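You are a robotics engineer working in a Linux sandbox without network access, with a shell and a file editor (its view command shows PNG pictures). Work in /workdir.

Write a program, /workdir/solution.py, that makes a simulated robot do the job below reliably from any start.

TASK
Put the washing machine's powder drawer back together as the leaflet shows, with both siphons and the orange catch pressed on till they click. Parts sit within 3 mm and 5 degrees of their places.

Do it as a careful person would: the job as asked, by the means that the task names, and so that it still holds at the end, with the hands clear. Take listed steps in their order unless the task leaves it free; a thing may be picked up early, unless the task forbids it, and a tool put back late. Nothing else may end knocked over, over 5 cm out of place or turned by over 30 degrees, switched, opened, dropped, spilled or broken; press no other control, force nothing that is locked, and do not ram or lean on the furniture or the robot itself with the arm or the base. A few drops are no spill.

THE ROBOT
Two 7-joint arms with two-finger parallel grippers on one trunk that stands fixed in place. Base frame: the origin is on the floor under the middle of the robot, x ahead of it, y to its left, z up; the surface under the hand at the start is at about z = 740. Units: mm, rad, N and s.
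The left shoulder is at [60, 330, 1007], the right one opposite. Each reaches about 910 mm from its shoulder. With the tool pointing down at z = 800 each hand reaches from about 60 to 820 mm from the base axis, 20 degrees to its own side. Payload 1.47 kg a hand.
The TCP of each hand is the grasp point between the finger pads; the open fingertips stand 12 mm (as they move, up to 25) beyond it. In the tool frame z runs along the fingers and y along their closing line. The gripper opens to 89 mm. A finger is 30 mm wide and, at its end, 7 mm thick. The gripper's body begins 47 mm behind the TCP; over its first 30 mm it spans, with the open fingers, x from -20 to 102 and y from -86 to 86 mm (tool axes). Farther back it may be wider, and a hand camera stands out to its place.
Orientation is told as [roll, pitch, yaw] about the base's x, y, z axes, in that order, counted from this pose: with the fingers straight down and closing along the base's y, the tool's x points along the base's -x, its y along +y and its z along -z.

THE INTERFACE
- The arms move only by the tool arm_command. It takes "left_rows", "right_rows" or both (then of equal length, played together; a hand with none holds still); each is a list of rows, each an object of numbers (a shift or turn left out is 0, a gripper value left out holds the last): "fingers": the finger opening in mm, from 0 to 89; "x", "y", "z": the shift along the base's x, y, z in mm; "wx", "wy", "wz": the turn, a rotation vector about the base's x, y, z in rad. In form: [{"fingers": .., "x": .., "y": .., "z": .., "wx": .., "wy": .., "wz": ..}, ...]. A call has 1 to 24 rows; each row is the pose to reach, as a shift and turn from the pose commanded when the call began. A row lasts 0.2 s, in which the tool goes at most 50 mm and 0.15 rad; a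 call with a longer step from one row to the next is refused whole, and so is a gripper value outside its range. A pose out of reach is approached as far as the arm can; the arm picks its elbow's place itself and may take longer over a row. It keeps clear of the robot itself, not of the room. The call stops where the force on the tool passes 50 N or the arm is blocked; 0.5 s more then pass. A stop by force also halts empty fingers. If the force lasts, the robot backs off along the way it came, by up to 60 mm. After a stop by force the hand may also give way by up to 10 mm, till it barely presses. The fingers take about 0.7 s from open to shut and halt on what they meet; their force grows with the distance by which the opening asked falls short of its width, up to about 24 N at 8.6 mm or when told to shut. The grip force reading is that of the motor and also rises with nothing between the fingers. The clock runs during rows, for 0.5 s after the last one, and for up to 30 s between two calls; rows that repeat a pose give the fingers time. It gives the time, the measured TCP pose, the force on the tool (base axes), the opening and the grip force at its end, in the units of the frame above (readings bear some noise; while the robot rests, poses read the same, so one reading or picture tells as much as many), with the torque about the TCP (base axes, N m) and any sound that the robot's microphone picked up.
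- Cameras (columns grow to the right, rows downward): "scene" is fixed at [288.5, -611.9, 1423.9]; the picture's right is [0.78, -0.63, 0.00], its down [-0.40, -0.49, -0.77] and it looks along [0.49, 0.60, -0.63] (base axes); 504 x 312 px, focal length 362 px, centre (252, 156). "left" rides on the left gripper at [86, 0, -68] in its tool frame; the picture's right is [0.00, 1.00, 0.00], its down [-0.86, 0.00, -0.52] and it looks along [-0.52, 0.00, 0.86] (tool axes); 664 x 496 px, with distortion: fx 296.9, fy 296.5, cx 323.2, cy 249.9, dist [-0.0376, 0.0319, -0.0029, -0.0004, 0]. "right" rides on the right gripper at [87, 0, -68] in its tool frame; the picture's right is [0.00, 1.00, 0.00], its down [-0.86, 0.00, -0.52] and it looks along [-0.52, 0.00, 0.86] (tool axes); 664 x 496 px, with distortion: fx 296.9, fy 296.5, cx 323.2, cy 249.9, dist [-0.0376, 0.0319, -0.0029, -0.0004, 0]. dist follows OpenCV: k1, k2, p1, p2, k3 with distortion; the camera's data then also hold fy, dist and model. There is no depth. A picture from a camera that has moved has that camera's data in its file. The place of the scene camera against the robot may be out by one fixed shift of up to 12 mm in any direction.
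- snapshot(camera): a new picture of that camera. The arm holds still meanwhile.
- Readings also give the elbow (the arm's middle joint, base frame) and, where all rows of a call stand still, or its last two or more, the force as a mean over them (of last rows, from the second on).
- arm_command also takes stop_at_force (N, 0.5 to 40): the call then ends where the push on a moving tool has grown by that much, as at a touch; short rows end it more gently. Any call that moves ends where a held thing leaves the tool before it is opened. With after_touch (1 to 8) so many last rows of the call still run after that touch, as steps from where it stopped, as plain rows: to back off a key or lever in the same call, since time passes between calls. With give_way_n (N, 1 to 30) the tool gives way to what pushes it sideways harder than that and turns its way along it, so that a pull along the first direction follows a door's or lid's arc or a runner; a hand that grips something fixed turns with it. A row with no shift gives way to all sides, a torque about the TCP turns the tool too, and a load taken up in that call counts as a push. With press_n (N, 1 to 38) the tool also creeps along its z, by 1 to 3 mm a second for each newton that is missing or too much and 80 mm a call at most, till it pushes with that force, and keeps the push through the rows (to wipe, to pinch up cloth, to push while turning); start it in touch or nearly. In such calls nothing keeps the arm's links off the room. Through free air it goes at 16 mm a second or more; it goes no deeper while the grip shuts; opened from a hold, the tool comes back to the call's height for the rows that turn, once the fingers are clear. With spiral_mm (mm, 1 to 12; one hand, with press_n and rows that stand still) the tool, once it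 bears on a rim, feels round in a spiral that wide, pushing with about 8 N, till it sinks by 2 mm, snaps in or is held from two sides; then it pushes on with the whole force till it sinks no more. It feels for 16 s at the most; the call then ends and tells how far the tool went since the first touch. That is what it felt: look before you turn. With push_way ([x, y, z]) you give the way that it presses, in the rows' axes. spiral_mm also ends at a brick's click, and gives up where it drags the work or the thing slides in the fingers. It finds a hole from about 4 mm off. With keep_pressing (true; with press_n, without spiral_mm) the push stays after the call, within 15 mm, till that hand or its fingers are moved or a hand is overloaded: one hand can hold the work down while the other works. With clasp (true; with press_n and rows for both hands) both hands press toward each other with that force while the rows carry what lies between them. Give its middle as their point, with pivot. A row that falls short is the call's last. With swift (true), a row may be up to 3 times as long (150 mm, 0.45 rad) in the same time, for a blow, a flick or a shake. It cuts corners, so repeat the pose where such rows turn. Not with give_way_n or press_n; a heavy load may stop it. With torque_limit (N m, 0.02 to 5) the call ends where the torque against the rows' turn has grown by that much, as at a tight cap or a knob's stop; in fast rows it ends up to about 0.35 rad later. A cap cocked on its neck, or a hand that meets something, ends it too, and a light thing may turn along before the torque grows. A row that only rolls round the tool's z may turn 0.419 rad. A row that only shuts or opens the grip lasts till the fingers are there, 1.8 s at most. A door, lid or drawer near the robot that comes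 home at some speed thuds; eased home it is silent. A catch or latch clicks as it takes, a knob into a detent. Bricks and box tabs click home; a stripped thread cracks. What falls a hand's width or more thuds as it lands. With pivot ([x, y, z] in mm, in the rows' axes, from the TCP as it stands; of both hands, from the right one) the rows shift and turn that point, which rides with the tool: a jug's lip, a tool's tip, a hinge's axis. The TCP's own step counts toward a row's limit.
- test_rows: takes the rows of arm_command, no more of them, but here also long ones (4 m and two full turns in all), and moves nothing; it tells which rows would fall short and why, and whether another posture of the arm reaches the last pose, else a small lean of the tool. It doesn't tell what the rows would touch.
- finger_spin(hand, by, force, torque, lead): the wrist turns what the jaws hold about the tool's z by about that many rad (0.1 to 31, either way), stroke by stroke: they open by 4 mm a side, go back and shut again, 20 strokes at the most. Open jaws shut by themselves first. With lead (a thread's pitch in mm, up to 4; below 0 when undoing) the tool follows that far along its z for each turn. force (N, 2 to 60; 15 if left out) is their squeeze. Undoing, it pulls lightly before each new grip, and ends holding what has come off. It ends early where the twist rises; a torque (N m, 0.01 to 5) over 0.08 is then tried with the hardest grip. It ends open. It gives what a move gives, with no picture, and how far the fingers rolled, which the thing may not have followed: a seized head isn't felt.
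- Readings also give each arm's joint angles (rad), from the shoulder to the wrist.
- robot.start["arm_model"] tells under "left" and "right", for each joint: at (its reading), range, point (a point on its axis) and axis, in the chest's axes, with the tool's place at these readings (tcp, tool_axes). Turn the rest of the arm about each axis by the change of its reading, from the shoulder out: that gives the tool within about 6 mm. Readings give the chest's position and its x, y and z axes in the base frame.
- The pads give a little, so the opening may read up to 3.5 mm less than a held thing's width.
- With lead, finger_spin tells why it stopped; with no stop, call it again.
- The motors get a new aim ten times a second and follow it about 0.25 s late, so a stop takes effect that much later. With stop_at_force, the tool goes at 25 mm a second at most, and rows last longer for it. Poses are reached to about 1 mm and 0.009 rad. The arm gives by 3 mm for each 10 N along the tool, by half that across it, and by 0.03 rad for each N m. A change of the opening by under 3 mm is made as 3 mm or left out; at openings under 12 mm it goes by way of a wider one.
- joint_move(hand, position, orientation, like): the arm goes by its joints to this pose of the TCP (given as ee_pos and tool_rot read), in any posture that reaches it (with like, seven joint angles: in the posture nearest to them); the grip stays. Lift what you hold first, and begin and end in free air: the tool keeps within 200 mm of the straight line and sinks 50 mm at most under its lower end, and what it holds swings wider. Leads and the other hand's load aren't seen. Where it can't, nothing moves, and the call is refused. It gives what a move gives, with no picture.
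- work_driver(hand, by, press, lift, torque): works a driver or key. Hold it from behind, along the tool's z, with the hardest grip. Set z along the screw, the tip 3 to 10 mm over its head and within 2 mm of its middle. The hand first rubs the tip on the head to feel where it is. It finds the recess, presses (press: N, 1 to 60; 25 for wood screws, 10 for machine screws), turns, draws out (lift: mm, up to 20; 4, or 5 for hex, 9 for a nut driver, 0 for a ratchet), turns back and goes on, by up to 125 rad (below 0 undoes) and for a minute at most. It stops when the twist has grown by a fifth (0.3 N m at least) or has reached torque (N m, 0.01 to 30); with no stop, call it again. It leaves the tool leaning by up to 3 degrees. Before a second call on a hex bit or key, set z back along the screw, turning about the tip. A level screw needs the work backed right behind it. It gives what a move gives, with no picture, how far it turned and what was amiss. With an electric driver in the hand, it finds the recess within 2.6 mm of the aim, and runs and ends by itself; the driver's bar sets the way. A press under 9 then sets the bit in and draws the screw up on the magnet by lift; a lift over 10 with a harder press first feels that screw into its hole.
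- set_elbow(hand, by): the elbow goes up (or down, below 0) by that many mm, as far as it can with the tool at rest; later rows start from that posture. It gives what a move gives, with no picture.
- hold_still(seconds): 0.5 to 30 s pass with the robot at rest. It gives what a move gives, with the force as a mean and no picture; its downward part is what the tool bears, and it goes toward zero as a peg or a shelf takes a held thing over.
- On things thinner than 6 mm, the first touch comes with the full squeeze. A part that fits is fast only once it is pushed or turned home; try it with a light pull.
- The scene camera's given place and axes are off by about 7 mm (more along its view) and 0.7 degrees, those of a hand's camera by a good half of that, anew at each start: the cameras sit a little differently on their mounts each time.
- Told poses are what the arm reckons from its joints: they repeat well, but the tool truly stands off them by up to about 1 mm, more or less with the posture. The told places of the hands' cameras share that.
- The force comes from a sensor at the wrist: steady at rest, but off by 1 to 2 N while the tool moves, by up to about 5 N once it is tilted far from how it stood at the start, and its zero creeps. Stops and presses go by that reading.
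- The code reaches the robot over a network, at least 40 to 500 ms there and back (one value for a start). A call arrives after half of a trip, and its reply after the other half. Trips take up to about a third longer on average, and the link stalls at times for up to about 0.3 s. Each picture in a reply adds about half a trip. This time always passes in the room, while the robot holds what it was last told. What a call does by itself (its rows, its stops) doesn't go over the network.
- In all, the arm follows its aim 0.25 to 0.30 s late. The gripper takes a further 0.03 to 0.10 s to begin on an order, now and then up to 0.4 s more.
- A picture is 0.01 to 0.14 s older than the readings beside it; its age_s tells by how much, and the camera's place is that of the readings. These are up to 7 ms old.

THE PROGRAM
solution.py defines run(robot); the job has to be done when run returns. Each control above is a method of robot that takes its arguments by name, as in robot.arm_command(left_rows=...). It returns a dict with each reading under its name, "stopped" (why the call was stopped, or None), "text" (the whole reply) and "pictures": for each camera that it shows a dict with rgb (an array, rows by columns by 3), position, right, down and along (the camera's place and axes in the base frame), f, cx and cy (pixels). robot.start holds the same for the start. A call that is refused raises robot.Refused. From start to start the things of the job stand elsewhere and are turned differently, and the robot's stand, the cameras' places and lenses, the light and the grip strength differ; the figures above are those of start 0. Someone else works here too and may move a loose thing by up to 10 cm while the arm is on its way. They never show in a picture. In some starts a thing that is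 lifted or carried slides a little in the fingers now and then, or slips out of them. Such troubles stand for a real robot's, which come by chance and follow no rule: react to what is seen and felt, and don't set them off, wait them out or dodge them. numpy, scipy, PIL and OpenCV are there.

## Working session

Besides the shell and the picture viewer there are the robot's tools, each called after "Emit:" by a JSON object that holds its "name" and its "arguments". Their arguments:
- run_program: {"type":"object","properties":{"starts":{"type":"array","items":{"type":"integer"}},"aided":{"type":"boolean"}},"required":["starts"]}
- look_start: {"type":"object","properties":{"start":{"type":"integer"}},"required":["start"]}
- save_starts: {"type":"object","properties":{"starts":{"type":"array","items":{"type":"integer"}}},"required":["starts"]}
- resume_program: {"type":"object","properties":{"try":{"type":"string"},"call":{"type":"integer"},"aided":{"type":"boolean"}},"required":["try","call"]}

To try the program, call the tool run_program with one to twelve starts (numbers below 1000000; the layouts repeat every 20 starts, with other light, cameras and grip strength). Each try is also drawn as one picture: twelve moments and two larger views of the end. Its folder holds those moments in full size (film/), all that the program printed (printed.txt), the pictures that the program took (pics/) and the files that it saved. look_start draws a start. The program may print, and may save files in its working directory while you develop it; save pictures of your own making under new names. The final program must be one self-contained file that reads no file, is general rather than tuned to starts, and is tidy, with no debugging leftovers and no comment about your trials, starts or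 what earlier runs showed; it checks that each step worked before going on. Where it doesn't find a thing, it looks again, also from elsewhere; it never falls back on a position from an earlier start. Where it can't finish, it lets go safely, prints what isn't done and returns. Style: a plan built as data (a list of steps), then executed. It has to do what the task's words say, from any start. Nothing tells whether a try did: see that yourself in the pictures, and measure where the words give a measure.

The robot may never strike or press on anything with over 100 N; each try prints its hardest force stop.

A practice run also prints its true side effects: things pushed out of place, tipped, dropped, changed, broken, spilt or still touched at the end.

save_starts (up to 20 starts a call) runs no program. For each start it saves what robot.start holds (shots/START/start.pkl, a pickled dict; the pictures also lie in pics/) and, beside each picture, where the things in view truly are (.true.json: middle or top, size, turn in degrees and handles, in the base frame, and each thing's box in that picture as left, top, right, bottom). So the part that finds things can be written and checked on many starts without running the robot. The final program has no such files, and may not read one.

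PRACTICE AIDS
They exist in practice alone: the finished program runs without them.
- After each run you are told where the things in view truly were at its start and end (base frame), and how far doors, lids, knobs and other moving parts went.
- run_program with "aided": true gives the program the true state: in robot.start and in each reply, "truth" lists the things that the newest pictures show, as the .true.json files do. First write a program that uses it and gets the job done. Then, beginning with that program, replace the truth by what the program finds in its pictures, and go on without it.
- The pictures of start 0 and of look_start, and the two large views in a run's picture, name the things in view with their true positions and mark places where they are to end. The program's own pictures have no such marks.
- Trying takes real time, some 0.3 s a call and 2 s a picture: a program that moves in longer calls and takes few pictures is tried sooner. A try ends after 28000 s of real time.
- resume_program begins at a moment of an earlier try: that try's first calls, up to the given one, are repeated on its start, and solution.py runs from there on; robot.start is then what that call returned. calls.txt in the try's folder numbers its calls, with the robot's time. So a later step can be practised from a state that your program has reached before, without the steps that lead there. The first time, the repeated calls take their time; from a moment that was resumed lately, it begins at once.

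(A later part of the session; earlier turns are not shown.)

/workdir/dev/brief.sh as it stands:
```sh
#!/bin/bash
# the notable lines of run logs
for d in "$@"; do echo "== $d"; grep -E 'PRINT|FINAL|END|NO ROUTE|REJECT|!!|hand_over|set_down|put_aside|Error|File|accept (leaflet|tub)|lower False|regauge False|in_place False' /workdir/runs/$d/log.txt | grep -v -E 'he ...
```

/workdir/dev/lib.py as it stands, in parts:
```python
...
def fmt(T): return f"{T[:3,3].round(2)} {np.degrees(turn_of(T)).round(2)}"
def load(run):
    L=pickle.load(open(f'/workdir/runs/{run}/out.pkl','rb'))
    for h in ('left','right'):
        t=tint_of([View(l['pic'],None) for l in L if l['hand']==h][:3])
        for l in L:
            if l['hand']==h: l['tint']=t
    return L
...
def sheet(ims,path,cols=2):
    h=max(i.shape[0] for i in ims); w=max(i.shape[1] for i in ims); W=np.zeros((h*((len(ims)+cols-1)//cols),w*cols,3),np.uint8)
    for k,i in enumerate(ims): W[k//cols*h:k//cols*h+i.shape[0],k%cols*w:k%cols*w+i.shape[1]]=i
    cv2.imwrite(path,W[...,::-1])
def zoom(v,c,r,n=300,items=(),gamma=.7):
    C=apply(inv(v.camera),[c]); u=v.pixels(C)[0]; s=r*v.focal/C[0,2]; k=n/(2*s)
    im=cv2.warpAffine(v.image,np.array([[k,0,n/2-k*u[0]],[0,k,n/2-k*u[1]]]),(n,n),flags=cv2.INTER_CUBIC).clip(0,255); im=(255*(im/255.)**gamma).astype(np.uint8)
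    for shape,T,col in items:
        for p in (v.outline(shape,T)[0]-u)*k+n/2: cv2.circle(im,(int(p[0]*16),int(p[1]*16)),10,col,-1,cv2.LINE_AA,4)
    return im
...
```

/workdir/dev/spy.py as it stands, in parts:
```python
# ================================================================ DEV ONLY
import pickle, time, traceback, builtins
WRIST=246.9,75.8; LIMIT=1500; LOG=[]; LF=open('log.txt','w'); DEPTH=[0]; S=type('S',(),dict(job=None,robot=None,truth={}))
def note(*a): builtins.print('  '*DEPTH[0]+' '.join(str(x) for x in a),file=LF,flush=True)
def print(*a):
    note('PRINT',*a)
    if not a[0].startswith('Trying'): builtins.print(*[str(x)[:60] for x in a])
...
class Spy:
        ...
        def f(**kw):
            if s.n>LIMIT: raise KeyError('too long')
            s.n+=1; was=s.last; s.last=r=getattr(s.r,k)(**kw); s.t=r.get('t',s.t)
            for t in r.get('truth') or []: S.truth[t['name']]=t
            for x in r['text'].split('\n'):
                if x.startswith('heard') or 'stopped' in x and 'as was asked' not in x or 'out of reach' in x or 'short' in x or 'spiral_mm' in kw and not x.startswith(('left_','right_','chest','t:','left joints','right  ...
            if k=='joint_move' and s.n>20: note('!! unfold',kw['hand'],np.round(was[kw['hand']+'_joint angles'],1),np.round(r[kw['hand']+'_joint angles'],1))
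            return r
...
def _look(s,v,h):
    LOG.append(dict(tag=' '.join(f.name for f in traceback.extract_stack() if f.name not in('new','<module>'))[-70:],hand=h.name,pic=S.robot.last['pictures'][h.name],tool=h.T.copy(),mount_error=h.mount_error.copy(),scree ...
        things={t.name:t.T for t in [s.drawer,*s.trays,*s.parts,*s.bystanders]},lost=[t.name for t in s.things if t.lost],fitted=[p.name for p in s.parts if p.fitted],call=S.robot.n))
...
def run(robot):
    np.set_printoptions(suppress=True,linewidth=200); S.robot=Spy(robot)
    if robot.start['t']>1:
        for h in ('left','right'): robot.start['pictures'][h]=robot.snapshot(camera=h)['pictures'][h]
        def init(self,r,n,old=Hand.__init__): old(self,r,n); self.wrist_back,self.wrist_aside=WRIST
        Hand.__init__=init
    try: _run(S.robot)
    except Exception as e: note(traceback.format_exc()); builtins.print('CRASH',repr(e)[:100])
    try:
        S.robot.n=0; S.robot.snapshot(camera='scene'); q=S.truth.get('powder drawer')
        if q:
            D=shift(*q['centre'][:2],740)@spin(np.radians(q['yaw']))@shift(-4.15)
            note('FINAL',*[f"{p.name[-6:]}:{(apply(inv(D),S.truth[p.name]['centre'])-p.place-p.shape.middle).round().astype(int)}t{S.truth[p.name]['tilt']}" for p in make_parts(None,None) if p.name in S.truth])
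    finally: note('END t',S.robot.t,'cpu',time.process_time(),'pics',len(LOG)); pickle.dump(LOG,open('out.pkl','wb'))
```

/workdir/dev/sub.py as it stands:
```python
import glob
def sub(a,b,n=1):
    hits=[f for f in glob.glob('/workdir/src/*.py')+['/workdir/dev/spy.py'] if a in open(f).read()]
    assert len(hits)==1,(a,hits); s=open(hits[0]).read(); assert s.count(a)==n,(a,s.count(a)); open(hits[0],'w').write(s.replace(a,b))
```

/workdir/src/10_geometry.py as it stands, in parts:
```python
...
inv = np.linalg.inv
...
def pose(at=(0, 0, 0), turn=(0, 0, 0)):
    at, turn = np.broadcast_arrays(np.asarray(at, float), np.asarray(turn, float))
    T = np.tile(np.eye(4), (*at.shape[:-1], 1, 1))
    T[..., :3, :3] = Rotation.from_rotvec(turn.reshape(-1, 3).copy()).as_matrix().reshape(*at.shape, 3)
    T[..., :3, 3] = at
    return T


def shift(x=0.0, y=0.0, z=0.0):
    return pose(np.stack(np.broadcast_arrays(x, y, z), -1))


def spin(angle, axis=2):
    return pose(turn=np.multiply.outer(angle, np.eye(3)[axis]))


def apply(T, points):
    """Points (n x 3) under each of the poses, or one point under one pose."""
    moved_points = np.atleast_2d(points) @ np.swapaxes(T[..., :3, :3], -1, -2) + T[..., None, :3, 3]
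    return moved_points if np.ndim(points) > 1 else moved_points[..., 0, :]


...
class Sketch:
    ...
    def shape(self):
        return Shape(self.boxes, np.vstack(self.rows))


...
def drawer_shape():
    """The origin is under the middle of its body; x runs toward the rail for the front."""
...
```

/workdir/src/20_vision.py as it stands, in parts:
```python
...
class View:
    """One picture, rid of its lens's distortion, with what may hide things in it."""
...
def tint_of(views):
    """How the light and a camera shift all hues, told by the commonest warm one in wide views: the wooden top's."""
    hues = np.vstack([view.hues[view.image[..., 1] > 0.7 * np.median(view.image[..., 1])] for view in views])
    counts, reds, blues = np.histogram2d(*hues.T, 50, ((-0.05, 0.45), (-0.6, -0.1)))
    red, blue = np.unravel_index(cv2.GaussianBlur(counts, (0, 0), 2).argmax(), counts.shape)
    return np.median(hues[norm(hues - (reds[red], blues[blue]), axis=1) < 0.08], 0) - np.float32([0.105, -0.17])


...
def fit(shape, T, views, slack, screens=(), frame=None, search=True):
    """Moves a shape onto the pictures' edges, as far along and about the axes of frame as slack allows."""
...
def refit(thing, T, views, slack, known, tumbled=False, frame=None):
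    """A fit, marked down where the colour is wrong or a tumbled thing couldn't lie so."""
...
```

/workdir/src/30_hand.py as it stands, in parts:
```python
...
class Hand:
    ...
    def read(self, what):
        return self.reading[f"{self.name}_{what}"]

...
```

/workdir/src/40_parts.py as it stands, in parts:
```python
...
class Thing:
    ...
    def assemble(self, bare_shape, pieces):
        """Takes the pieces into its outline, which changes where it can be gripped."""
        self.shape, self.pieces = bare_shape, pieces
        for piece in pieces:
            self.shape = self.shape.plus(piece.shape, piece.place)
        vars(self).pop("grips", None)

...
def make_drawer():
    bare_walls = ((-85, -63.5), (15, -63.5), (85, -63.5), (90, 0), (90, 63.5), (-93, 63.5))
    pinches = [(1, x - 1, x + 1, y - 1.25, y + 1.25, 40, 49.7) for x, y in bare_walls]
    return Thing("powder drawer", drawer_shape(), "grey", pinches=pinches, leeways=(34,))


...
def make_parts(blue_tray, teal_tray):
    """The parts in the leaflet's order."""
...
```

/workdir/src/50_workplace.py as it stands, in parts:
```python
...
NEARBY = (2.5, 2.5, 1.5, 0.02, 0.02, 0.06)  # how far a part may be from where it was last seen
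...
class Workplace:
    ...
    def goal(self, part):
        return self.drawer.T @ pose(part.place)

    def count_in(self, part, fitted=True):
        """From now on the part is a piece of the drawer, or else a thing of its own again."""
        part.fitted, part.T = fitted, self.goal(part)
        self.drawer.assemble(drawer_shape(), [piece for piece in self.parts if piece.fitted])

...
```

Emit:
{"name": "run_program", "arguments": {"starts": [340,341,342,343,344,345,346,347,348,349]}}

```text
start 340: the program ran to its end; ended at 1257 s after 516 calls; force stops 0; side effects: none; picture: runs/038_start340/film.png
truly, at the start (base frame, mm): powder drawer middle [674.0, 38.0, 769.0], turned 172.0 degrees; liquid gate middle [768.0, 387.0, 775.0], turned -93.0 degrees; lane divider middle [765.0, 317.0, 775.0], turned -93.0 degrees; dosing insert middle [645.0, -248.0, 776.0], turned -94.0 degrees; softener lid middle [749.0, -266.0, 756.0], turned -94.0 degrees; drawer front middle [691.0, -362.0, 780.0], turned -94.0 degrees; softener siphon middle [762.0, 247.0, 763.0], turned -93.0 degrees; bleach siphon middle [668.0, 381.0, 763.0], turned -93.0 degrees; release catch middle [636.0, 338.0, 751.0], turned 21.0 degrees; blue parts tray middle [720.0, 319.0, 749.0], turned -93.0 degrees
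truly, at the end (base frame, mm): powder drawer middle [576.0, 20.0, 769.0], turned -91.0 degrees; liquid gate middle [544.0, 54.0, 775.0], turned -91.0 degrees; lane divider middle [607.0, 28.0, 775.0], turned -91.0 degrees; dosing insert middle [543.0, -69.0, 776.0], turned -91.0 degrees; softener lid middle [607.0, -43.0, 795.0], turned -91.0 degrees; drawer front middle [574.0, -112.0, 778.0], turned -91.0 degrees; softener siphon middle [607.0, -16.0, 767.0], turned -89.0 degrees; release catch middle [578.0, 136.0, 797.0], turned -90.0 degrees; teal parts tray middle [696.0, -297.0, 746.0], turned -94.0 degrees; blue parts tray middle [720.0, 319.0, 749.0], turned -93.0 degrees
The drawer is back together.

start 341: the program ran to its end; ended at 927 s after 415 calls; force stops 0; side effects: none; picture: runs/038_start341/film.png
truly, at the start (base frame, mm): powder drawer middle [580.0, -81.0, 769.0], turned 17.0 degrees; liquid gate middle [654.0, 336.0, 775.0], turned -84.0 degrees; lane divider middle [661.0, 267.0, 775.0], turned -84.0 degrees; dosing insert middle [540.0, -345.0, 776.0], turned -90.0 degrees; softener lid middle [645.0, -355.0, 756.0], turned -90.0 degrees; drawer front middle [595.0, -455.0, 780.0], turned -90.0 degrees; softener siphon middle [668.0, 197.0, 763.0], turned -84.0 degrees; bleach siphon middle [556.0, 316.0, 763.0], turned -84.0 degrees; release catch middle [538.0, 244.0, 751.0], turned -155.0 degrees; blue parts tray middle [617.0, 262.0, 749.0], turned -84.0 degrees; teal parts tray middle [595.0, -390.0, 746.0], turned -90.0 degrees
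truly, at the end (base frame, mm): powder drawer middle [505.0, -57.0, 769.0], turned -92.0 degrees; liquid gate middle [475.0, -22.0, 775.0], turned -92.0 degrees; lane divider middle [537.0, -49.0, 775.0], turned -92.0 degrees; dosing insert middle [472.0, -146.0, 776.0], turned -92.0 degrees; softener lid middle [536.0, -120.0, 795.0], turned 88.0 degrees; drawer front middle [502.0, -188.0, 778.0], turned -92.0 degrees; softener siphon middle [536.0, -93.0, 767.0], turned -83.0 degrees; bleach siphon middle [539.0, 7.0, 767.0], turned -93.0 degrees; release catch middle [508.0, 59.0, 797.0], turned 88.0 degrees; teal parts tray middle [595.0, -390.0, 746.0], turned -90.0 degrees; blue parts tray middle [616.0, 262.0, 749.0], turned -84.0 degrees; yellow t-shirt middle [883.0, -505.0, 776.0], its own corners (two of the hem, then the upper outer ends) [[804.0, -510.0, 745.0], [876.0, -502.0, 745.0], [933.0, -604.0, 745.0], [828.0, -429.0, 745.0]], the middle of its top edge [968.0, -528.0, 749.0], 21% lying open; small washing tub middle [880.0, -515.0, 785.0], turned -90.0 degrees
The drawer is back together.

start 342: the program ran to its end; ended at 909 s after 384 calls; force stops 0; side effects: none; picture: runs/038_start342/film.png
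truly, at the start (base frame, mm): powder drawer middle [619.0, -84.0, 769.0], turned -139.0 degrees; liquid gate middle [710.0, 290.0, 775.0], turned -90.0 degrees; lane divider middle [710.0, 220.0, 775.0], turned -90.0 degrees; dosing insert middle [592.0, -365.0, 776.0], turned -95.0 degrees; softener lid middle [695.0, -384.0, 756.0], turned -95.0 degrees; drawer front middle [636.0, -479.0, 780.0], turned -95.0 degrees; softener siphon middle [710.0, 150.0, 763.0], turned -90.0 degrees; bleach siphon middle [610.0, 280.0, 763.0], turned -90.0 degrees; release catch middle [579.0, 211.0, 751.0], turned 47.0 degrees
truly, at the end (base frame, mm): powder drawer middle [546.0, -78.0, 769.0], turned -90.0 degrees; liquid gate middle [514.0, -44.0, 775.0], turned -90.0 degrees; lane divider middle [577.0, -69.0, 775.0], turned -90.0 degrees; dosing insert middle [515.0, -167.0, 776.0], turned -90.0 degrees; softener lid middle [578.0, -140.0, 795.0], turned -90.0 degrees; drawer front middle [547.0, -210.0, 778.0], turned -90.0 degrees; softener siphon middle [578.0, -114.0, 767.0], turned -89.0 degrees; teal parts tray middle [642.0, -415.0, 746.0], turned -95.0 degrees; blue parts tray middle [665.0, 221.0, 749.0], turned -90.0 degrees; yellow t-shirt middle [933.0, -505.0, 776.0], its own corners (two of the hem, then the upper outer ends) [[854.0, -510.0, 745.0], [926.0, -502.0, 745.0], [983.0, -604.0, 745.0], [878.0, -429.0, 745.0]], the middle of its top edge [1018.0, -528.0, 749.0], 21% lying open; small washing tub middle [930.0, -515.0, 785.0], turned -90.0 degrees
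The drawer is back together.

start 343: the program ran to its end; ended at 848 s after 363 calls; force stops 0; side effects: none; picture: runs/038_start343/film.png
truly, at the start (base frame, mm): powder drawer middle [648.0, -11.0, 769.0], turned 146.0 degrees; liquid gate middle [696.0, 406.0, 775.0], turned -79.0 degrees; lane divider middle [710.0, 337.0, 775.0], turned -79.0 degrees; dosing insert middle [594.0, -268.0, 776.0], turned -83.0 degrees; softener lid middle [699.0, -266.0, 756.0], turned -83.0 degrees; drawer front middle [661.0, -371.0, 780.0], turned -83.0 degrees; softener siphon middle [723.0, 269.0, 763.0], turned -79.0 degrees; bleach siphon middle [600.0, 377.0, 763.0], turned -79.0 degrees; release catch middle [594.0, 317.0, 751.0], turned -23.0 degrees; teal parts tray middle [654.0, -306.0, 746.0], turned -83.0 degrees
truly, at the end (base frame, mm): powder drawer middle [572.0, 4.0, 769.0], turned -90.0 degrees; liquid gate middle [540.0, 38.0, 775.0], turned -90.0 degrees; lane divider middle [603.0, 13.0, 775.0], turned -90.0 degrees; dosing insert middle [541.0, -86.0, 776.0], turned -90.0 degrees; softener lid middle [604.0, -59.0, 795.0], turned 90.0 degrees; drawer front middle [572.0, -127.0, 778.0], turned -90.0 degrees; softener siphon middle [604.0, -32.0, 767.0], turned -97.0 degrees; bleach siphon middle [604.0, 68.0, 767.0], turned -91.0 degrees; release catch middle [572.0, 120.0, 797.0], turned -90.0 degrees; teal parts tray middle [654.0, -306.0, 746.0], turned -83.0 degrees; blue parts tray middle [665.0, 329.0, 749.0], turned -79.0 degrees; yellow t-shirt middle [933.0, -405.0, 776.0], its own corners (two of the hem, then the upper outer ends) [[854.0, -410.0, 745.0], [926.0, -402.0, 745.0], [983.0, -504.0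, 745.0], [878.0, -329.0, 745.0]], the middle of its top edge [1017.0, -428.0, 749.0], 21% lying open; small washing tub middle [930.0, -415.0, 785.0], turned -90.0 degrees
The drawer is back together.

start 344: the program ran to its end; ended at 883 s after 362 calls; force stops 0; side effects: none; picture: runs/038_start344/film.png
truly, at the start (base frame, mm): powder drawer middle [509.0, -16.0, 769.0], turned -40.0 degrees; liquid gate middle [660.0, 340.0, 775.0], turned -90.0 degrees; lane divider middle [660.0, 270.0, 775.0], turned -90.0 degrees; dosing insert middle [540.0, -295.0, 776.0], turned -90.0 degrees; softener lid middle [645.0, -305.0, 756.0], turned -90.0 degrees; drawer front middle [595.0, -405.0, 780.0], turned -90.0 degrees; softener siphon middle [660.0, 200.0, 763.0], turned -90.0 degrees; bleach siphon middle [560.0, 330.0, 763.0], turned -90.0 degrees; release catch middle [560.0, 230.0, 751.0], turned -90.0 degrees; blue parts tray middle [615.0, 270.0, 749.0], turned -90.0 degrees
truly, at the end (base frame, mm): powder drawer middle [502.0, -32.0, 769.0], turned -91.0 degrees; liquid gate middle [471.0, 3.0, 775.0], turned -91.0 degrees; lane divider middle [534.0, -23.0, 775.0], turned -91.0 degrees; dosing insert middle [470.0, -121.0, 776.0], turned -91.0 degrees; softener lid middle [534.0, -95.0, 795.0], turned -90.0 degrees; drawer front middle [501.0, -164.0, 778.0], turned -91.0 degrees; softener siphon middle [534.0, -68.0, 767.0], turned -88.0 degrees; teal parts tray middle [595.0, -340.0, 746.0], turned -90.0 degrees; blue parts tray middle [615.0, 272.0, 749.0], turned -90.0 degrees; yellow t-shirt middle [883.0, -455.0, 776.0], its own corners (two of the hem, then the upper outer ends) [[804.0, -460.0, 745.0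], [876.0, -452.0, 745.0], [933.0, -554.0, 745.0], [828.0, -379.0, 745.0]], the middle of its top edge [967.0, -478.0, 749.0], 21% lying open; small washing tub middle [880.0, -465.0, 785.0], turned -90.0 degrees
The drawer is back together.

start 345: the program ran to its end; ended at 803 s after 359 calls; force stops 0; side effects: none; picture: runs/038_start345/film.png
truly, at the start (base frame, mm): powder drawer middle [548.0, 52.0, 769.0], turned -35.0 degrees; liquid gate middle [660.0, 440.0, 775.0], turned -90.0 degrees; lane divider middle [660.0, 370.0, 775.0], turned -90.0 degrees; dosing insert middle [541.0, -206.0, 776.0], turned -85.0 degrees; softener lid middle [646.0, -207.0, 756.0], turned -85.0 degrees; drawer front middle [604.0, -311.0, 780.0], turned -85.0 degrees; softener siphon middle [660.0, 300.0, 763.0], turned -90.0 degrees; bleach siphon middle [560.0, 430.0, 763.0], turned -90.0 degrees; release catch middle [562.0, 385.0, 751.0], turned -19.0 degrees; blue parts tray middle [615.0, 370.0, 749.0], turned -90.0 degrees; teal parts tray middle [599.0, -246.0, 746.0], turned -85.0 degrees
truly, at the end (base frame, mm): powder drawer middle [513.0, 58.0, 769.0], turned -90.0 degrees; liquid gate middle [482.0, 92.0, 775.0], turned -90.0 degrees; lane divider middle [544.0, 67.0, 775.0], turned -90.0 degrees; dosing insert middle [482.0, -31.0, 776.0], turned -91.0 degrees; softener lid middle [545.0, -5.0, 795.0], turned -90.0 degrees; drawer front middle [513.0, -73.0, 778.0], turned -90.0 degrees; softener siphon middle [545.0, 22.0, 767.0], turned -97.0 degrees; bleach siphon middle [545.0, 122.0, 767.0], turned -116.0 degrees; release catch middle [513.0, 174.0, 797.0], turned -89.0 degrees; teal parts tray middle [599.0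, -246.0, 746.0], turned -85.0 degrees; blue parts tray middle [615.0, 370.0, 749.0], turned -90.0 degrees; yellow t-shirt middle [883.0, -355.0, 776.0], its own corners (two of the hem, then the upper outer ends) [[804.0, -360.0, 745.0], [876.0, -352.0, 745.0], [933.0, -454.0, 745.0], [828.0, -279.0, 745.0]], the middle of its top edge [967.0, -378.0, 749.0], 21% lying open; small washing tub middle [880.0, -365.0, 785.0], turned -90.0 degrees
The drawer is back together.

start 346: the program did not end by itself; ended at 644 s after 265 calls; force stops 0; side effects: none; picture: runs/038_start346/film.png
truly, at the start (base frame, mm): powder drawer middle [557.0, -83.0, 769.0], turned -157.0 degrees; liquid gate middle [663.0, 290.0, 775.0], turned -91.0 degrees; lane divider middle [661.0, 220.0, 775.0], turned -91.0 degrees; dosing insert middle [540.0, -345.0, 776.0], turned -90.0 degrees; softener lid middle [645.0, -355.0, 756.0], turned -90.0 degrees; drawer front middle [595.0, -455.0, 780.0], turned -90.0 degrees; softener siphon middle [660.0, 150.0, 763.0], turned -91.0 degrees; bleach siphon middle [563.0, 282.0, 763.0], turned -91.0 degrees; release catch middle [528.0, 209.0, 751.0], turned 15.0 degrees; blue parts tray middle [616.0, 221.0, 749.0], turned -91.0 degrees; teal parts tray middle [595.0, -390.0, 746.0], turned -90.0 degrees
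truly, at the end (base frame, mm): powder drawer middle [506.0, -78.0, 769.0], turned -90.0 degrees; liquid gate middle [474.0, -44.0, 775.0], turned -90.0 degrees; lane divider middle [538.0, -68.0, 775.0], turned -90.0 degrees; dosing insert middle [540.0, -345.0, 776.0], turned -90.0 degrees; softener lid middle [645.0, -355.0, 756.0], turned -90.0 degrees; drawer front middle [595.0, -455.0, 780.0], turned -90.0 degrees; softener siphon middle [539.0, -113.0, 767.0], turned -101.0 degrees; bleach siphon middle [604.0, 140.0, 755.0], turned -139.0 degrees; release catch middle [528.0, 208.0, 751.0], turned 15.0 degrees; blue parts tray middle [616.0, 220.0, 749.0], turned -91.0 degrees; teal parts tray middle [595.0, -390.0, 746.0], turned -90.0 degrees; yellow t-shirt middle [883.0, -505.0, 776.0], its own corners (two of the hem, then the upper outer ends) [[804.0, -510.0, 745.0], [876.0, -502.0, 745.0], [933.0, -604.0, 745.0], [828.0, -429.0, 745.0]], the middle of its top edge [968.0, -528.0, 749.0], 21% lying open; small washing tub middle [880.0, -515.0, 785.0], turned -90.0 degrees; drawer leaflet middle [887.0, -126.0, 873.0], turned -91.0 degrees

start 347: the program ran to its end; ended at 852 s after 357 calls; force stops 0; side effects: none; picture: runs/038_start347/film.png
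truly, at the start (base frame, mm): powder drawer middle [557.0, -31.0, 769.0], turned 146.0 degrees; liquid gate middle [639.0, 350.0, 775.0], turned -79.0 degrees; lane divider middle [653.0, 282.0, 775.0], turned -79.0 degrees; dosing insert middle [542.0, -286.0, 776.0], turned -95.0 degrees; softener lid middle [646.0, -305.0, 756.0], turned -95.0 degrees; drawer front middle [588.0, -400.0, 780.0], turned -95.0 degrees; softener siphon middle [666.0, 213.0, 763.0], turned -79.0 degrees; bleach siphon middle [543.0, 321.0, 763.0], turned -79.0 degrees; release catch middle [528.0, 263.0, 751.0], turned -166.0 degrees; blue parts tray middle [609.0, 273.0, 749.0], turned -79.0 degrees
truly, at the end (base frame, mm): powder drawer middle [405.0, -6.0, 769.0], turned -90.0 degrees; liquid gate middle [374.0, 28.0, 775.0], turned -90.0 degrees; lane divider middle [437.0, 3.0, 775.0], turned -90.0 degrees; dosing insert middle [373.0, -95.0, 776.0], turned -90.0 degrees; softener lid middle [437.0, -69.0, 795.0], turned -90.0 degrees; drawer front middle [404.0, -137.0, 778.0], turned -90.0 degrees; softener siphon middle [437.0, -42.0, 767.0], turned -89.0 degrees; bleach siphon middle [437.0, 58.0, 767.0], turned -88.0 degrees; teal parts tray middle [593.0, -335.0, 746.0], turned -95.0 degrees; blue parts tray middle [609.0, 273.0, 749.0], turned -79.0 degrees; yellow t-shirt middle [883.0, -456.0, 776.0], its own corners (two of the hem, then the upper outer ends) [[804.0, -460.0, 745.0], [876.0, -452.0, 745.0], [932.0, -554.0, 745.0], [828.0, -379.0, 745.0]], the middle of its top edge [967.0, -479.0, 749.0], 21% lying open; small washing tub middle [880.0, -465.0, 785.0], turned -90.0 degrees
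The drawer is back together.

start 348: the program ran to its end; ended at 877 s after 352 calls; force stops 0; side effects: none; picture: runs/038_start348/film.png
truly, at the start (base frame, mm): powder drawer middle [736.0, -2.0, 769.0], turned 166.0 degrees; liquid gate middle [590.0, -390.0, 775.0], turned 90.0 degrees; lane divider middle [590.0, -320.0, 775.0], turned 90.0 degrees; dosing insert middle [706.0, 268.0, 776.0], turned 94.0 degrees; softener lid middle [600.0, 270.0, 756.0], turned 94.0 degrees; drawer front middle [643.0, 374.0, 780.0], turned 94.0 degrees; softener siphon middle [590.0, -250.0, 763.0], turned 90.0 degrees; bleach siphon middle [690.0, -380.0, 763.0], turned 90.0 degrees; release catch middle [727.0, -355.0, 751.0], turned 170.0 degrees; drawer leaflet middle [391.0, -11.0, 873.0], turned 92.0 degrees; yellow t-shirt middle [367.0, 406.0, 776.0], its own corners (two of the hem, then the upper outer ends) [[446.0, 410.0, 745.0], [374.0, 402.0, 745.0], [318.0, 504.0, 745.0], [422.0, 329.0, 745.0]], the middle of its top edge [283.0, 429.0, 749.0], 21% lying open; small washing tub middle [370.0, 415.0, 785.0], turned 90.0 degrees; teal parts tray middle [648.0, 309.0, 746.0], turned 94.0 degrees; blue parts tray middle [635.0, -320.0, 749.0], turned 90.0 degrees
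truly, at the end (base frame, mm): powder drawer middle [628.0, -17.0, 769.0], turned 91.0 degrees; liquid gate middle [660.0, -51.0, 775.0], turned 91.0 degrees; lane divider middle [597.0, -27.0, 775.0], turned 91.0 degrees; dosing insert middle [660.0, 72.0, 776.0], turned 91.0 degrees; softener lid middle [597.0, 44.0, 795.0], turned 91.0 degrees; drawer front middle [627.0, 114.0, 778.0], turned 91.0 degrees; bleach siphon middle [597.0, -82.0, 767.0], turned 104.0 degrees; release catch middle [630.0, -133.0, 797.0], turned -89.0 degrees; blue parts tray middle [635.0, -320.0, 749.0], turned 90.0 degrees; teal parts tray middle [648.0, 309.0, 746.0], turned 94.0 degrees; yellow t-shirt middle [367.0, 406.0, 776.0], its own corners (two of the hem, then the upper outer ends) [[446.0, 410.0, 745.0], [374.0, 402.0, 745.0], [318.0, 504.0, 745.0], [422.0, 329.0, 745.0]], the middle of its top edge [283.0, 429.0, 749.0], 21% lying open; small washing tub middle [370.0, 415.0, 785.0], turned 90.0 degrees
The drawer is back together.

start 349: the program ran to its end; ended at 917 s after 357 calls; force stops 0; side effects: none; picture: runs/038_start349/film.png
truly, at the start (base frame, mm): powder drawer middle [568.0, -19.0, 769.0], turned 69.0 degrees; liquid gate middle [655.0, 408.0, 775.0], turned -87.0 degrees; lane divider middle [659.0, 339.0, 775.0], turned -87.0 degrees; dosing insert middle [542.0, -265.0, 776.0], turned -91.0 degrees; softener lid middle [647.0, -277.0, 756.0], turned -91.0 degrees; drawer front middle [595.0, -376.0, 780.0], turned -91.0 degrees; softener siphon middle [663.0, 269.0, 763.0], turned -87.0 degrees; bleach siphon middle [556.0, 393.0, 763.0], turned -87.0 degrees; release catch middle [531.0, 346.0, 751.0],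 turned 14.0 degrees; blue parts tray middle [614.0, 336.0, 749.0], turned -87.0 degrees; teal parts tray middle [596.0, -311.0, 746.0], turned -91.0 degrees
truly, at the end (base frame, mm): powder drawer middle [517.0, -1.0, 769.0], turned -90.0 degrees; liquid gate middle [485.0, 33.0, 775.0], turned -90.0 degrees; lane divider middle [548.0, 7.0, 775.0], turned -90.0 degrees; dosing insert middle [485.0, -91.0, 776.0], turned -90.0 degrees; softener lid middle [548.0, -64.0, 795.0], turned -90.0 degrees; drawer front middle [516.0, -133.0, 778.0], turned -91.0 degrees; softener siphon middle [548.0, -37.0, 767.0], turned -93.0 degrees; bleach siphon middle [549.0, 63.0, 767.0], turned -124.0 degrees; release catch middle [518.0, 115.0, 797.0], turned -91.0 degrees; teal parts tray middle [596.0, -311.0, 746.0], turned -91.0 degrees; blue parts tray middle [614.0, 336.0, 749.0], turned -87.0 degrees; yellow t-shirt middle [883.0, -406.0, 776.0], its own corners (two of the hem, then the upper outer ends) [[804.0, -410.0, 745.0], [876.0, -402.0, 745.0], [932.0, -504.0, 745.0], [828.0, -329.0, 745.0]], the middle of its top edge [967.0, -429.0, 749.0], 21% lying open; small washing tub middle [880.0, -415.0, 785.0], turned -90.0 degrees
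The drawer is back together.
```

```bash
cd /workdir && ls -la runs/038_start346 | cut -c20-; tail -5 runs/038_start346/calls.txt; cat runs/038_start346/printed.txt; tail -22 runs/038_start346/log.txt | sed 's/  */ /g' | cut -c1-220; free -m; cat /sys/fs/cgroup/memory.max 2>/dev/null
```

```text
t agent    4096 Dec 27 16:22 .
t agent    4096 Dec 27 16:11 ..
t agent    5952 Jan  1  1970 calls.txt
t agent    4096 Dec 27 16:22 film
t agent 1750763 Jan  1  1970 film.png
t agent    5963 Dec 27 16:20 log.txt
t agent    4096 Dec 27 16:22 pics
t agent       0 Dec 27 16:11 printed.txt
t agent  105514 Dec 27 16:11 solution.py
261 635.1 s arm_command
262 635.3 s snapshot
263 639.5 s arm_command
264 643.7 s arm_command
265 643.9 s snapshot
 drawer by left 0.69/945 [-0.3 0.9 0.1] [ 0. 0. -0.8]
 regauge True ['0.80/104'] 0.80/104 [0.3 0.8 0.1] [-0. -0. 0.]
 drawer by left 0.65/752 [0.1 0.3 0.2] [ 0. 0. -0.]
 lower True [0.1 0.3 0.5] [ 0. 0.2 105.3]
 examine(softener siphon) #227
 !! unfold right [-1. 0.2 0.7 1.7 -0.2 1.2 -0.2] [-0.3 0.2 -0. 1.7 0. 1.2 -0.3]
 accept softener siphon 0.47/279 [ 537 -114 768] lean 0 yaw -89
 in_place True [-0. 0.3 1.6] [-0. 0. -0.4]
 press(softener siphon) #236
 !! 239 heard: snap
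 examine(softener siphon) #240
 accept softener siphon 0.50/276 [ 539 -114 768] lean 0 yaw -90
 in_place True [-0.4 2.5 0.9] [-0. -0. -1.]
install(bleach siphon) #246
 examine(bleach siphon) #246
 accept bleach siphon 0.68/281 [562 280 763] lean 0 yaw -8
 take(left, bleach siphon, grip(w21/37 tip[ 0. -0. 21.] z[-0. 0. -1.] c16)) #251 [ 0.3 0.2 -0.2]
 lift(left, bleach siphon) #255 [ 0.5 0.4 -0.4]
 insert(left, bleach siphon, <insert 22 grip(w21/37 tip[ 0. -0. 21.] z[-0. 0. -1.] c16) at [535. -14. 748.]>) #257 [ 0.5 0.4 -0.5]
 !! 258 stopped in row 14 (left hand): the held thing left the tool; the commanded pose is now the measured one
PRINT Trying to fit the bleach siphon: the bleach siphon slipped out of the left hand
install(bleach siphon) #258
               total        used        free      shared  buff/cache   available
Mem:            3984         346        3294          13         575        3638
Swap:              0           0           0
```

```bash
cd /workdir/dev && python3 - <<'E'
from sub import sub
sub('''        part.fitted, part.T = fitted, self.goal(part)
''','''        part.fitted, part.T, part.views = fitted, self.goal(part), []
''')
sub("    LOG.append(dict(tag=","    LOG.append(0); dump(dict(tag=")
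sub("import pickle, time, traceback, builtins\n","import pickle, time, traceback, builtins, resource\nPF=open('out.pkl','wb')\ndef dump(x): pickle.dump(x,PF); PF.flush()\n")
sub("""'pics',len(LOG)); pickle.dump(LOG,open('out.pkl','wb'))""","""'pics',len(LOG),'MB',resource.getrusage(resource.RUSAGE_SELF).ru_maxrss//1024)""")
s=open('lib.py').read()
s=s.replace("""    L=pickle.load(open(f'/workdir/runs/{run}/out.pkl','rb'))
""","""    L=[]; f=open(f'/workdir/runs/{run}/out.pkl','rb')
    while f.peek(1):
        x=pickle.load(f); L+=x if isinstance(x,list) else [x]
""")
open('lib.py','w').write(s)
E
cd ..; df -h /workdir | tail -1; du -sh runs; W=140 N=12 dev/brief.sh $(cd runs; ls -d 038_* | grep -v 346) | grep -v -E "accept (leaflet|tub)|unfold|END|^\.\.\.|back together"; grep -h -E "accept (softener|bleach) siphon" runs/038*/log.txt | awk '{split($4,a,"/"); print a[1]}' | sort -n | head -14 | tr '\n' ' '
```

```text
/dev/vda        252G   17G   65G  21% /
15G	runs
== 038_start340
PRINT bring the drawer within reach: the powder drawer has moved
!! 213 stopped in row 13 (left hand): the held thing left the tool; the commanded pose is now the measured one
PRINT fit the bleach siphon: the bleach siphon slipped out of the left hand
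set_down(left, bleach siphon, <set_down 211 grip(w21/37 tip[-1.  0. 19.] z[-0.84  0.22 -0.5 ] c79) at [520. 240. 740.]>) #235 [ 0.1  1.1 -0.
hand_over(right, bleach siphon, <hand_over 251 grip(w21/37 tip[ 6. 10.  6.] z[0.35 0.61 0.71] c63) at [433. -93. 834.] next grip(w21/37 tip[
!! 280 left hand out of reach, approached as far as the arm can: row 2 (row 2: joint 6, 7 at its end (1 is at the shoulder); short by 3.0 mm
!! 281 left hand out of reach, approached as far as the arm can: row 2 (row 2: joint 6, 7 at its end (1 is at the shoulder); short by 1.0 mm
== 038_start341
PRINT bring the drawer within reach: the powder drawer has moved
in_place False [-3.8  0.6 -0.7] [-0.   0.  -0.1]
== 038_start342
!! 147 stopped in row 8 (left hand): the held thing left the tool; the commanded pose is now the measured one
PRINT fit the softener siphon: the softener siphon slipped out of the left hand
== 038_start343
== 038_start344
regauge False ['0.74/47'] 0.89/48 [0. 0. 0.] [0. 0. 0.]
== 038_start345
== 038_start347
== 038_start348
== 038_start349
0.47 0.50 0.54 0.55 0.58 0.62 0.62 0.62 0.64 0.64 0.65 0.65 0.65 0.65 
```

```bash
cd /workdir && grep -B8 -A14 "in_place False" runs/038_start341/log.txt | sed 's/  */ /g' | cut -c1-130; grep -B4 -A5 "regauge False" runs/038_start344/log.txt | sed 's/  */ /g' | cut -c1-130; grep -H -E "accept .* 0\.(4|5[0-4])" runs/03[678]*/log.txt | grep -v -E "tray|tub|drawer 0|leaflet" | sed 's/  */ /g; s/runs.//; s/.log.txt//' | cut -c1-100
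```

```text
 regauge True ['0.62/509'] 0.65/515 [ 0.9 -1. 3.1] [-0.4 -0.2 -0.7]
 drawer by right 0.76/1148 [ 0.2 -0.1 0.4] [0.1 0. 0.1]
 !! 269 the right tool went since the first touch: [-3.9, 0.3, -45.5]
 !! 269 stopped in row 3 (right hand): it sank and bears again, or is held from two sides; the commanded pose is now the measured 
 regauge True ['0.73/236'] 0.74/211 [-0.5 -0. -0.6] [ 0.1 -0. 0. ]
 lower True [-2.4 -3.2 1. ] [-0.4 -0.5 -0.6]
 examine(dosing insert) #272
 accept dosing insert 0.60/604 [ 470 -142 775] lean 0 yaw -91
 in_place False [-3.8 0.6 -0.7] [-0. 0. -0.1]
 take(right, dosing insert, grip(w4/20 tip[ 0. -0. 46.] z[ 0. -0. -1.] c19)) #278 [-0.1 0.1 0.5]
 lift(right, dosing insert) #282 [0.1 0.2 0.4]
 drawer by right 0.73/1008 [-3.9 -0. 0.1] [0.2 0. 0.1]
 insert(right, dosing insert, <insert 23 grip(w4/20 tip[ 0. -0. 46.] z[ 0. -0. -1.] c19) at [ 469. -142. 744.]>) #285 [0.1 0.1 0.4
 drawer by left 0.67/1147 [ 1.6 2.8 -0.7] [ 0.2 0.3 -0.9]
 drawer by right 0.75/1195 [-1.8 -2.3 0.2] [0.1 0.1 0.8]
 regauge True ['0.61/492'] 0.65/497 [ 0. -1. -1.1] [-0.5 0.2 -0.6]
 drawer by right 0.74/1131 [-0.1 0. 0.4] [0.1 0. 0.1]
 lower True [-0.2 0.3 0.8] [-0.1 0.1 -0.1]
 examine(dosing insert) #299
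 accept dosing insert 0.62/609 [ 470 -142 775] lean 0 yaw -91
 in_place True [-2.2 0.4 -0.7] [-0. -0. -0.3]
install(softener lid) #305
 examine(softener lid) #305
 lift(left, release catch) #292 [ 0.8 0.5 -0.6]
 insert(left, release catch, <insert 32 grip(w20/36 tip[ 0. -0. 4.] z[ 0. -0. -1.] c24) at [502. 86. 790.]>) #294 [ 0.8 0.5 -0.6]
 drawer by right 0.78/1097 [ 0. -0.3 -0.3] [-0.3 0.1 0.2]
 drawer by left 0.65/1153 [-1.1 1.4 0.4] [0.2 0.1 0.2]
 regauge False ['0.74/47'] 0.89/48 [0. 0. 0.] [0. 0. 0.]
 drawer by left 0.63/991 [ 0.1 -0.3 0.2] [ 0.1 -0. 0. ]
 lower True [0.8 0.6 1.4] [-0.1 -0.4 0.3]
 examine(release catch) #306
 accept release catch 0.78/265 [501 87 798] lean 0 yaw -89
 in_place True [-0.6 -0.5 1. ] [ 0. -0. 1.1]
037_start328: accept softener siphon 0.54/348 [ 643 -294 763] lean 0 yaw 161 | err [0 0 0] 0 89
038_start341: accept bleach siphon 0.54/278 [536 9 768] lean 0 yaw -89
038_start346: accept dosing insert 0.53/1118 [ 539 -346 775] lean 0 yaw 91
038_start346: accept softener siphon 0.47/279 [ 537 -114 768] lean 0 yaw -89
038_start346: accept softener siphon 0.50/276 [ 539 -114 768] lean 0 yaw -90
```

```bash
cd /workdir/dev && cat > t346b.py <<'E'
from lib import *
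from PIL import Image
def pic(f):
    d=json.load(open(f[:-3]+'json')); d['rgb']=np.array(Image.open(f).convert('RGB')); return d
run='/workdir/runs/038_start346'
fs=sorted(glob.glob(run+'/pics/*_[lr]*.png'))[2:]; calls=[int(l.split()[0]) for l in open(run+'/calls.txt') if 'snapshot' in l]
Hs={}
for h in ('left','right'):
    H=Hs[h]=types.SimpleNamespace(mount_error=np.eye(4),name=h); own=[f for f in fs if h in f[-10:]]; H.tint=tint_of([View(pic(f),H) for f in own[:3]])
import re
for h,l in zip(('left','right'),[l for l in open(run+'/log.txt') if 'mount' in l]):
    v=[float(x) for x in re.findall(r'-?\d+\.\d*',l)]; Hs[h].mount_error=pose(v[:3],np.radians(v[3:6])); print(l.strip())
dr=make_drawer(); parts=make_parts(None,None); p=parts[2]; dr.assemble(drawer_shape(),parts[:2]); dr.T=shift(506,-78,740)@spin(-np.pi/2)@shift(-4.15)
ims=[]
for lo,hi in ((227,236),(240,246)):
    vs=[View(pic(f),Hs[f.split('_')[-1][:-4]]) for c,f in zip(calls,fs) if lo<c<=hi]
    D=fit(dr.shape,dr.T,vs,(4,4,1,.004,.004,.02)); k=[(D.T,dr.shape)]
    s=fit(p.shape,D.T@pose(p.place),vs,NEARBY,k); r=refit(p,D.T@pose(p.place),vs,NEARBY,k); print(D.score,s.score,r.score,s.count,fmt(inv(D.T@pose(p.place))@s.T))
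    for v in vs:
        print('  ',v.hand.name,round(fit(p.shape,s.T,[v],np.full(6,1e-3),k,search=False).score,2),fmt(inv(D.T)@fit(dr.shape,D.T,[v],(2,2,1,.004,.004,.02)).T))
        ims+=[zoom(v,apply(s.T,p.shape.middle),38,300,[(p.shape,s.T,(255,0,0))]),zoom(v,apply(s.T,p.shape.middle),38,300)]
sheet(ims,'/tmp/a.png',4)
E
python3 t346b.py
```

```text
mount [ 2.6 -0.4 -2.2] [-0.6  0.3 -0.2] drawer [503.5 -75.  740. ] [  0.    0.  -89.8]
mount [0.1 3.8 5.8] [-0.1  0.2 -1.1] drawer [504.  -74.3 740. ] [  0.    0.  -88.7]
0.4189293378886855 0.4709885164112392 0.4709885164112392 279 [0.16 0.19 1.89] [-0.47  0.36 -0.73]
   right 0.7 [-0.18 -0.05 -0.13] [-0.06 -0.1   0.05]
   right 0.25 [ 0.64 -1.36 -0.31] [-0.08  0.01  0.11]
0.394807594800326 0.47980771479594475 0.47980771479594475 276 [-0.38 -0.01  0.87] [-0.11 -0.22 -0.31]
   right 0.66 [-0.85  0.12 -0.13] [ 0.16 -0.3   0.17]
   right 0.3 [-0.   -0.98 -0.09] [ 0.14 -0.02  0.29]
```

View /tmp/a.png

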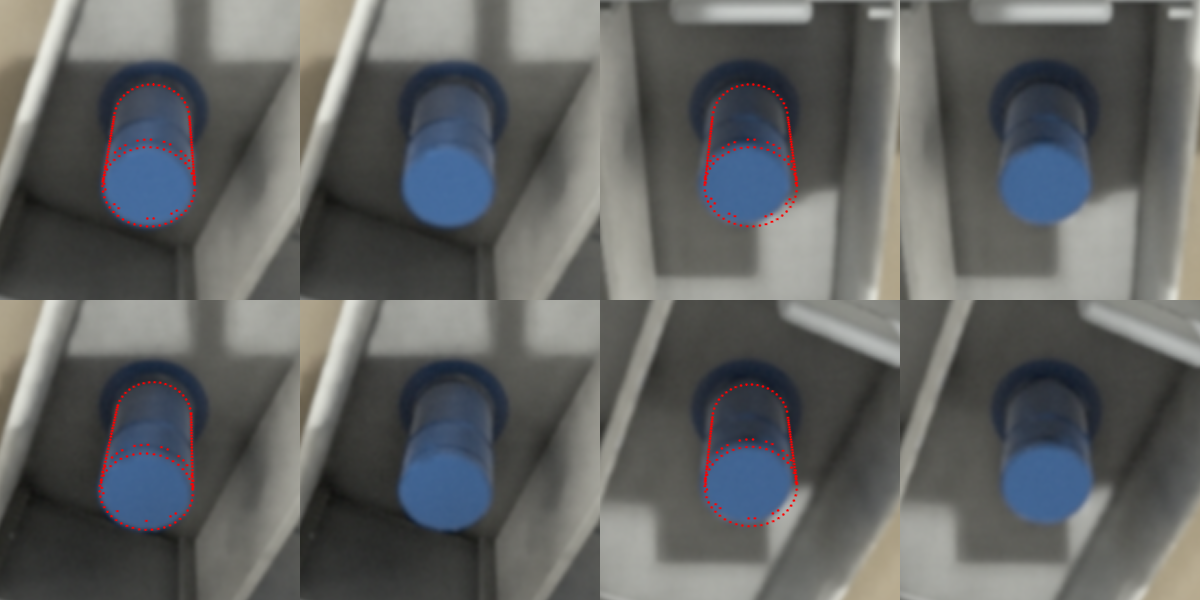

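```bash
cd /workdir && python3 - <<'E'
import glob,re,numpy as np
rows=[]
for f in sorted(glob.glob('runs/03*/log.txt')):
    m=[[float(x) for x in re.findall(r'-?\d+\.\d*',l)] for l in open(f) if ' mount ' in l]
    if len(m)==2: rows.append((f[5:-8],*m))
d=np.array([np.subtract(r[2],r[1])[[6,7,11]] for r in rows]); M=np.array([r[k][:6] for r in rows for k in (1,2)])
print(len(rows),'drawer diff sd',d.std(0).round(2),'mean',d.mean(0).round(2),'mount sd',M.std(0).round(2),'mean',M.mean(0).round(2))
for k in np.argsort(-np.abs(d[:,2]))[:5]: print(rows[k][0],d[k].round(1),rows[k][1][:6],rows[k][2][:6])
E
head -30 runs/038_start346/log.txt | sed 's/  */ /g' | cut -c1-120 | grep -n -E "mount|unfold|take|stage|drawer"
```

```text
26 drawer diff sd [0.78 1.05 0.49] mean [-0.35 -0.61 -0.07] mount sd [2.43 2.54 5.04 0.23 0.27 0.33] mean [ 0.48  0.21 -1.86 -0.09  0.05 -0.04]
033_start230 [ 1.  -1.4 -1.1] [-6.0, 3.7, -8.7, -0.1, 0.8, -0.8] [-2.7, -3.0, 2.4, -0.1, 0.1, -0.0]
038_start346 [0.5 0.7 1.1] [2.6, -0.4, -2.2, -0.6, 0.3, -0.2] [0.1, 3.8, 5.8, -0.1, 0.2, -1.1]
038_start341 [-0.9  0.   0.8] [1.7, -0.3, -4.9, -0.2, -0.4, 0.3] [-0.6, 0.8, -1.5, -0.6, 0.3, -0.4]
034_start268 [-1.   0.4  0.8] [3.5, -1.0, -5.5, 0.0, -0.4, 0.9] [-1.9, -0.9, 2.1, 0.1, -0.1, 0.2]
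033_start228 [-1.2 -2.8 -0.7] [-3.1, 3.2, -6.3, 0.1, -0.0, -0.2] [3.1, 3.9, 7.0, -0.1, 0.6, -0.2]
2: accept powder drawer 0.59/2390 [559 -79 769] lean 0 yaw -158
7:stage() #18
9: take(right, powder drawer, grip(w2/36 tip[ 15. -64. 33.] z[ 0. 0. -1.] c25)) #19 [ 0.6 -0.4 -0.3]
10:PRINT Trying to bring the drawer within reach: the powder drawer has moved
12: !! unfold left [ 0.5 0.1 -0.5 1.5 0. 1.5 -0.1] [ 0.6 -0.3 -0.2 2. -0.2 1.1 0.5]
13: !! unfold right [ 0.1 0.2 -0.5 1.4 0.1 1.6 -0.4] [ 0.6 -0.3 -0.3 2.1 -0.2 1.1 0.4]
14: accept powder drawer 0.62/1559 [481 -44 769] lean 0 yaw -159
15:stage() #40
17: take(right, powder drawer, grip(w2/36 tip[ 15. -64. 33.] z[ 0. 0. -1.] c25)) #41 [ 0.6 -0.4 -0.3]
18:accept powder drawer 0.68/4766 [504 -79 769] lean 0 yaw -90
19: mount [ 2.6 -0.4 -2.2] [-0.6 0.3 -0.2] drawer [503.5 -75. 740. ] [ 0. 0. -89.8]
20:accept powder drawer 0.58/4999 [504 -78 769] lean 0 yaw -89
21: mount [0.1 3.8 5.8] [-0.1 0.2 -1.1] drawer [504. -74.3 740. ] [ 0. 0. -88.7]
```

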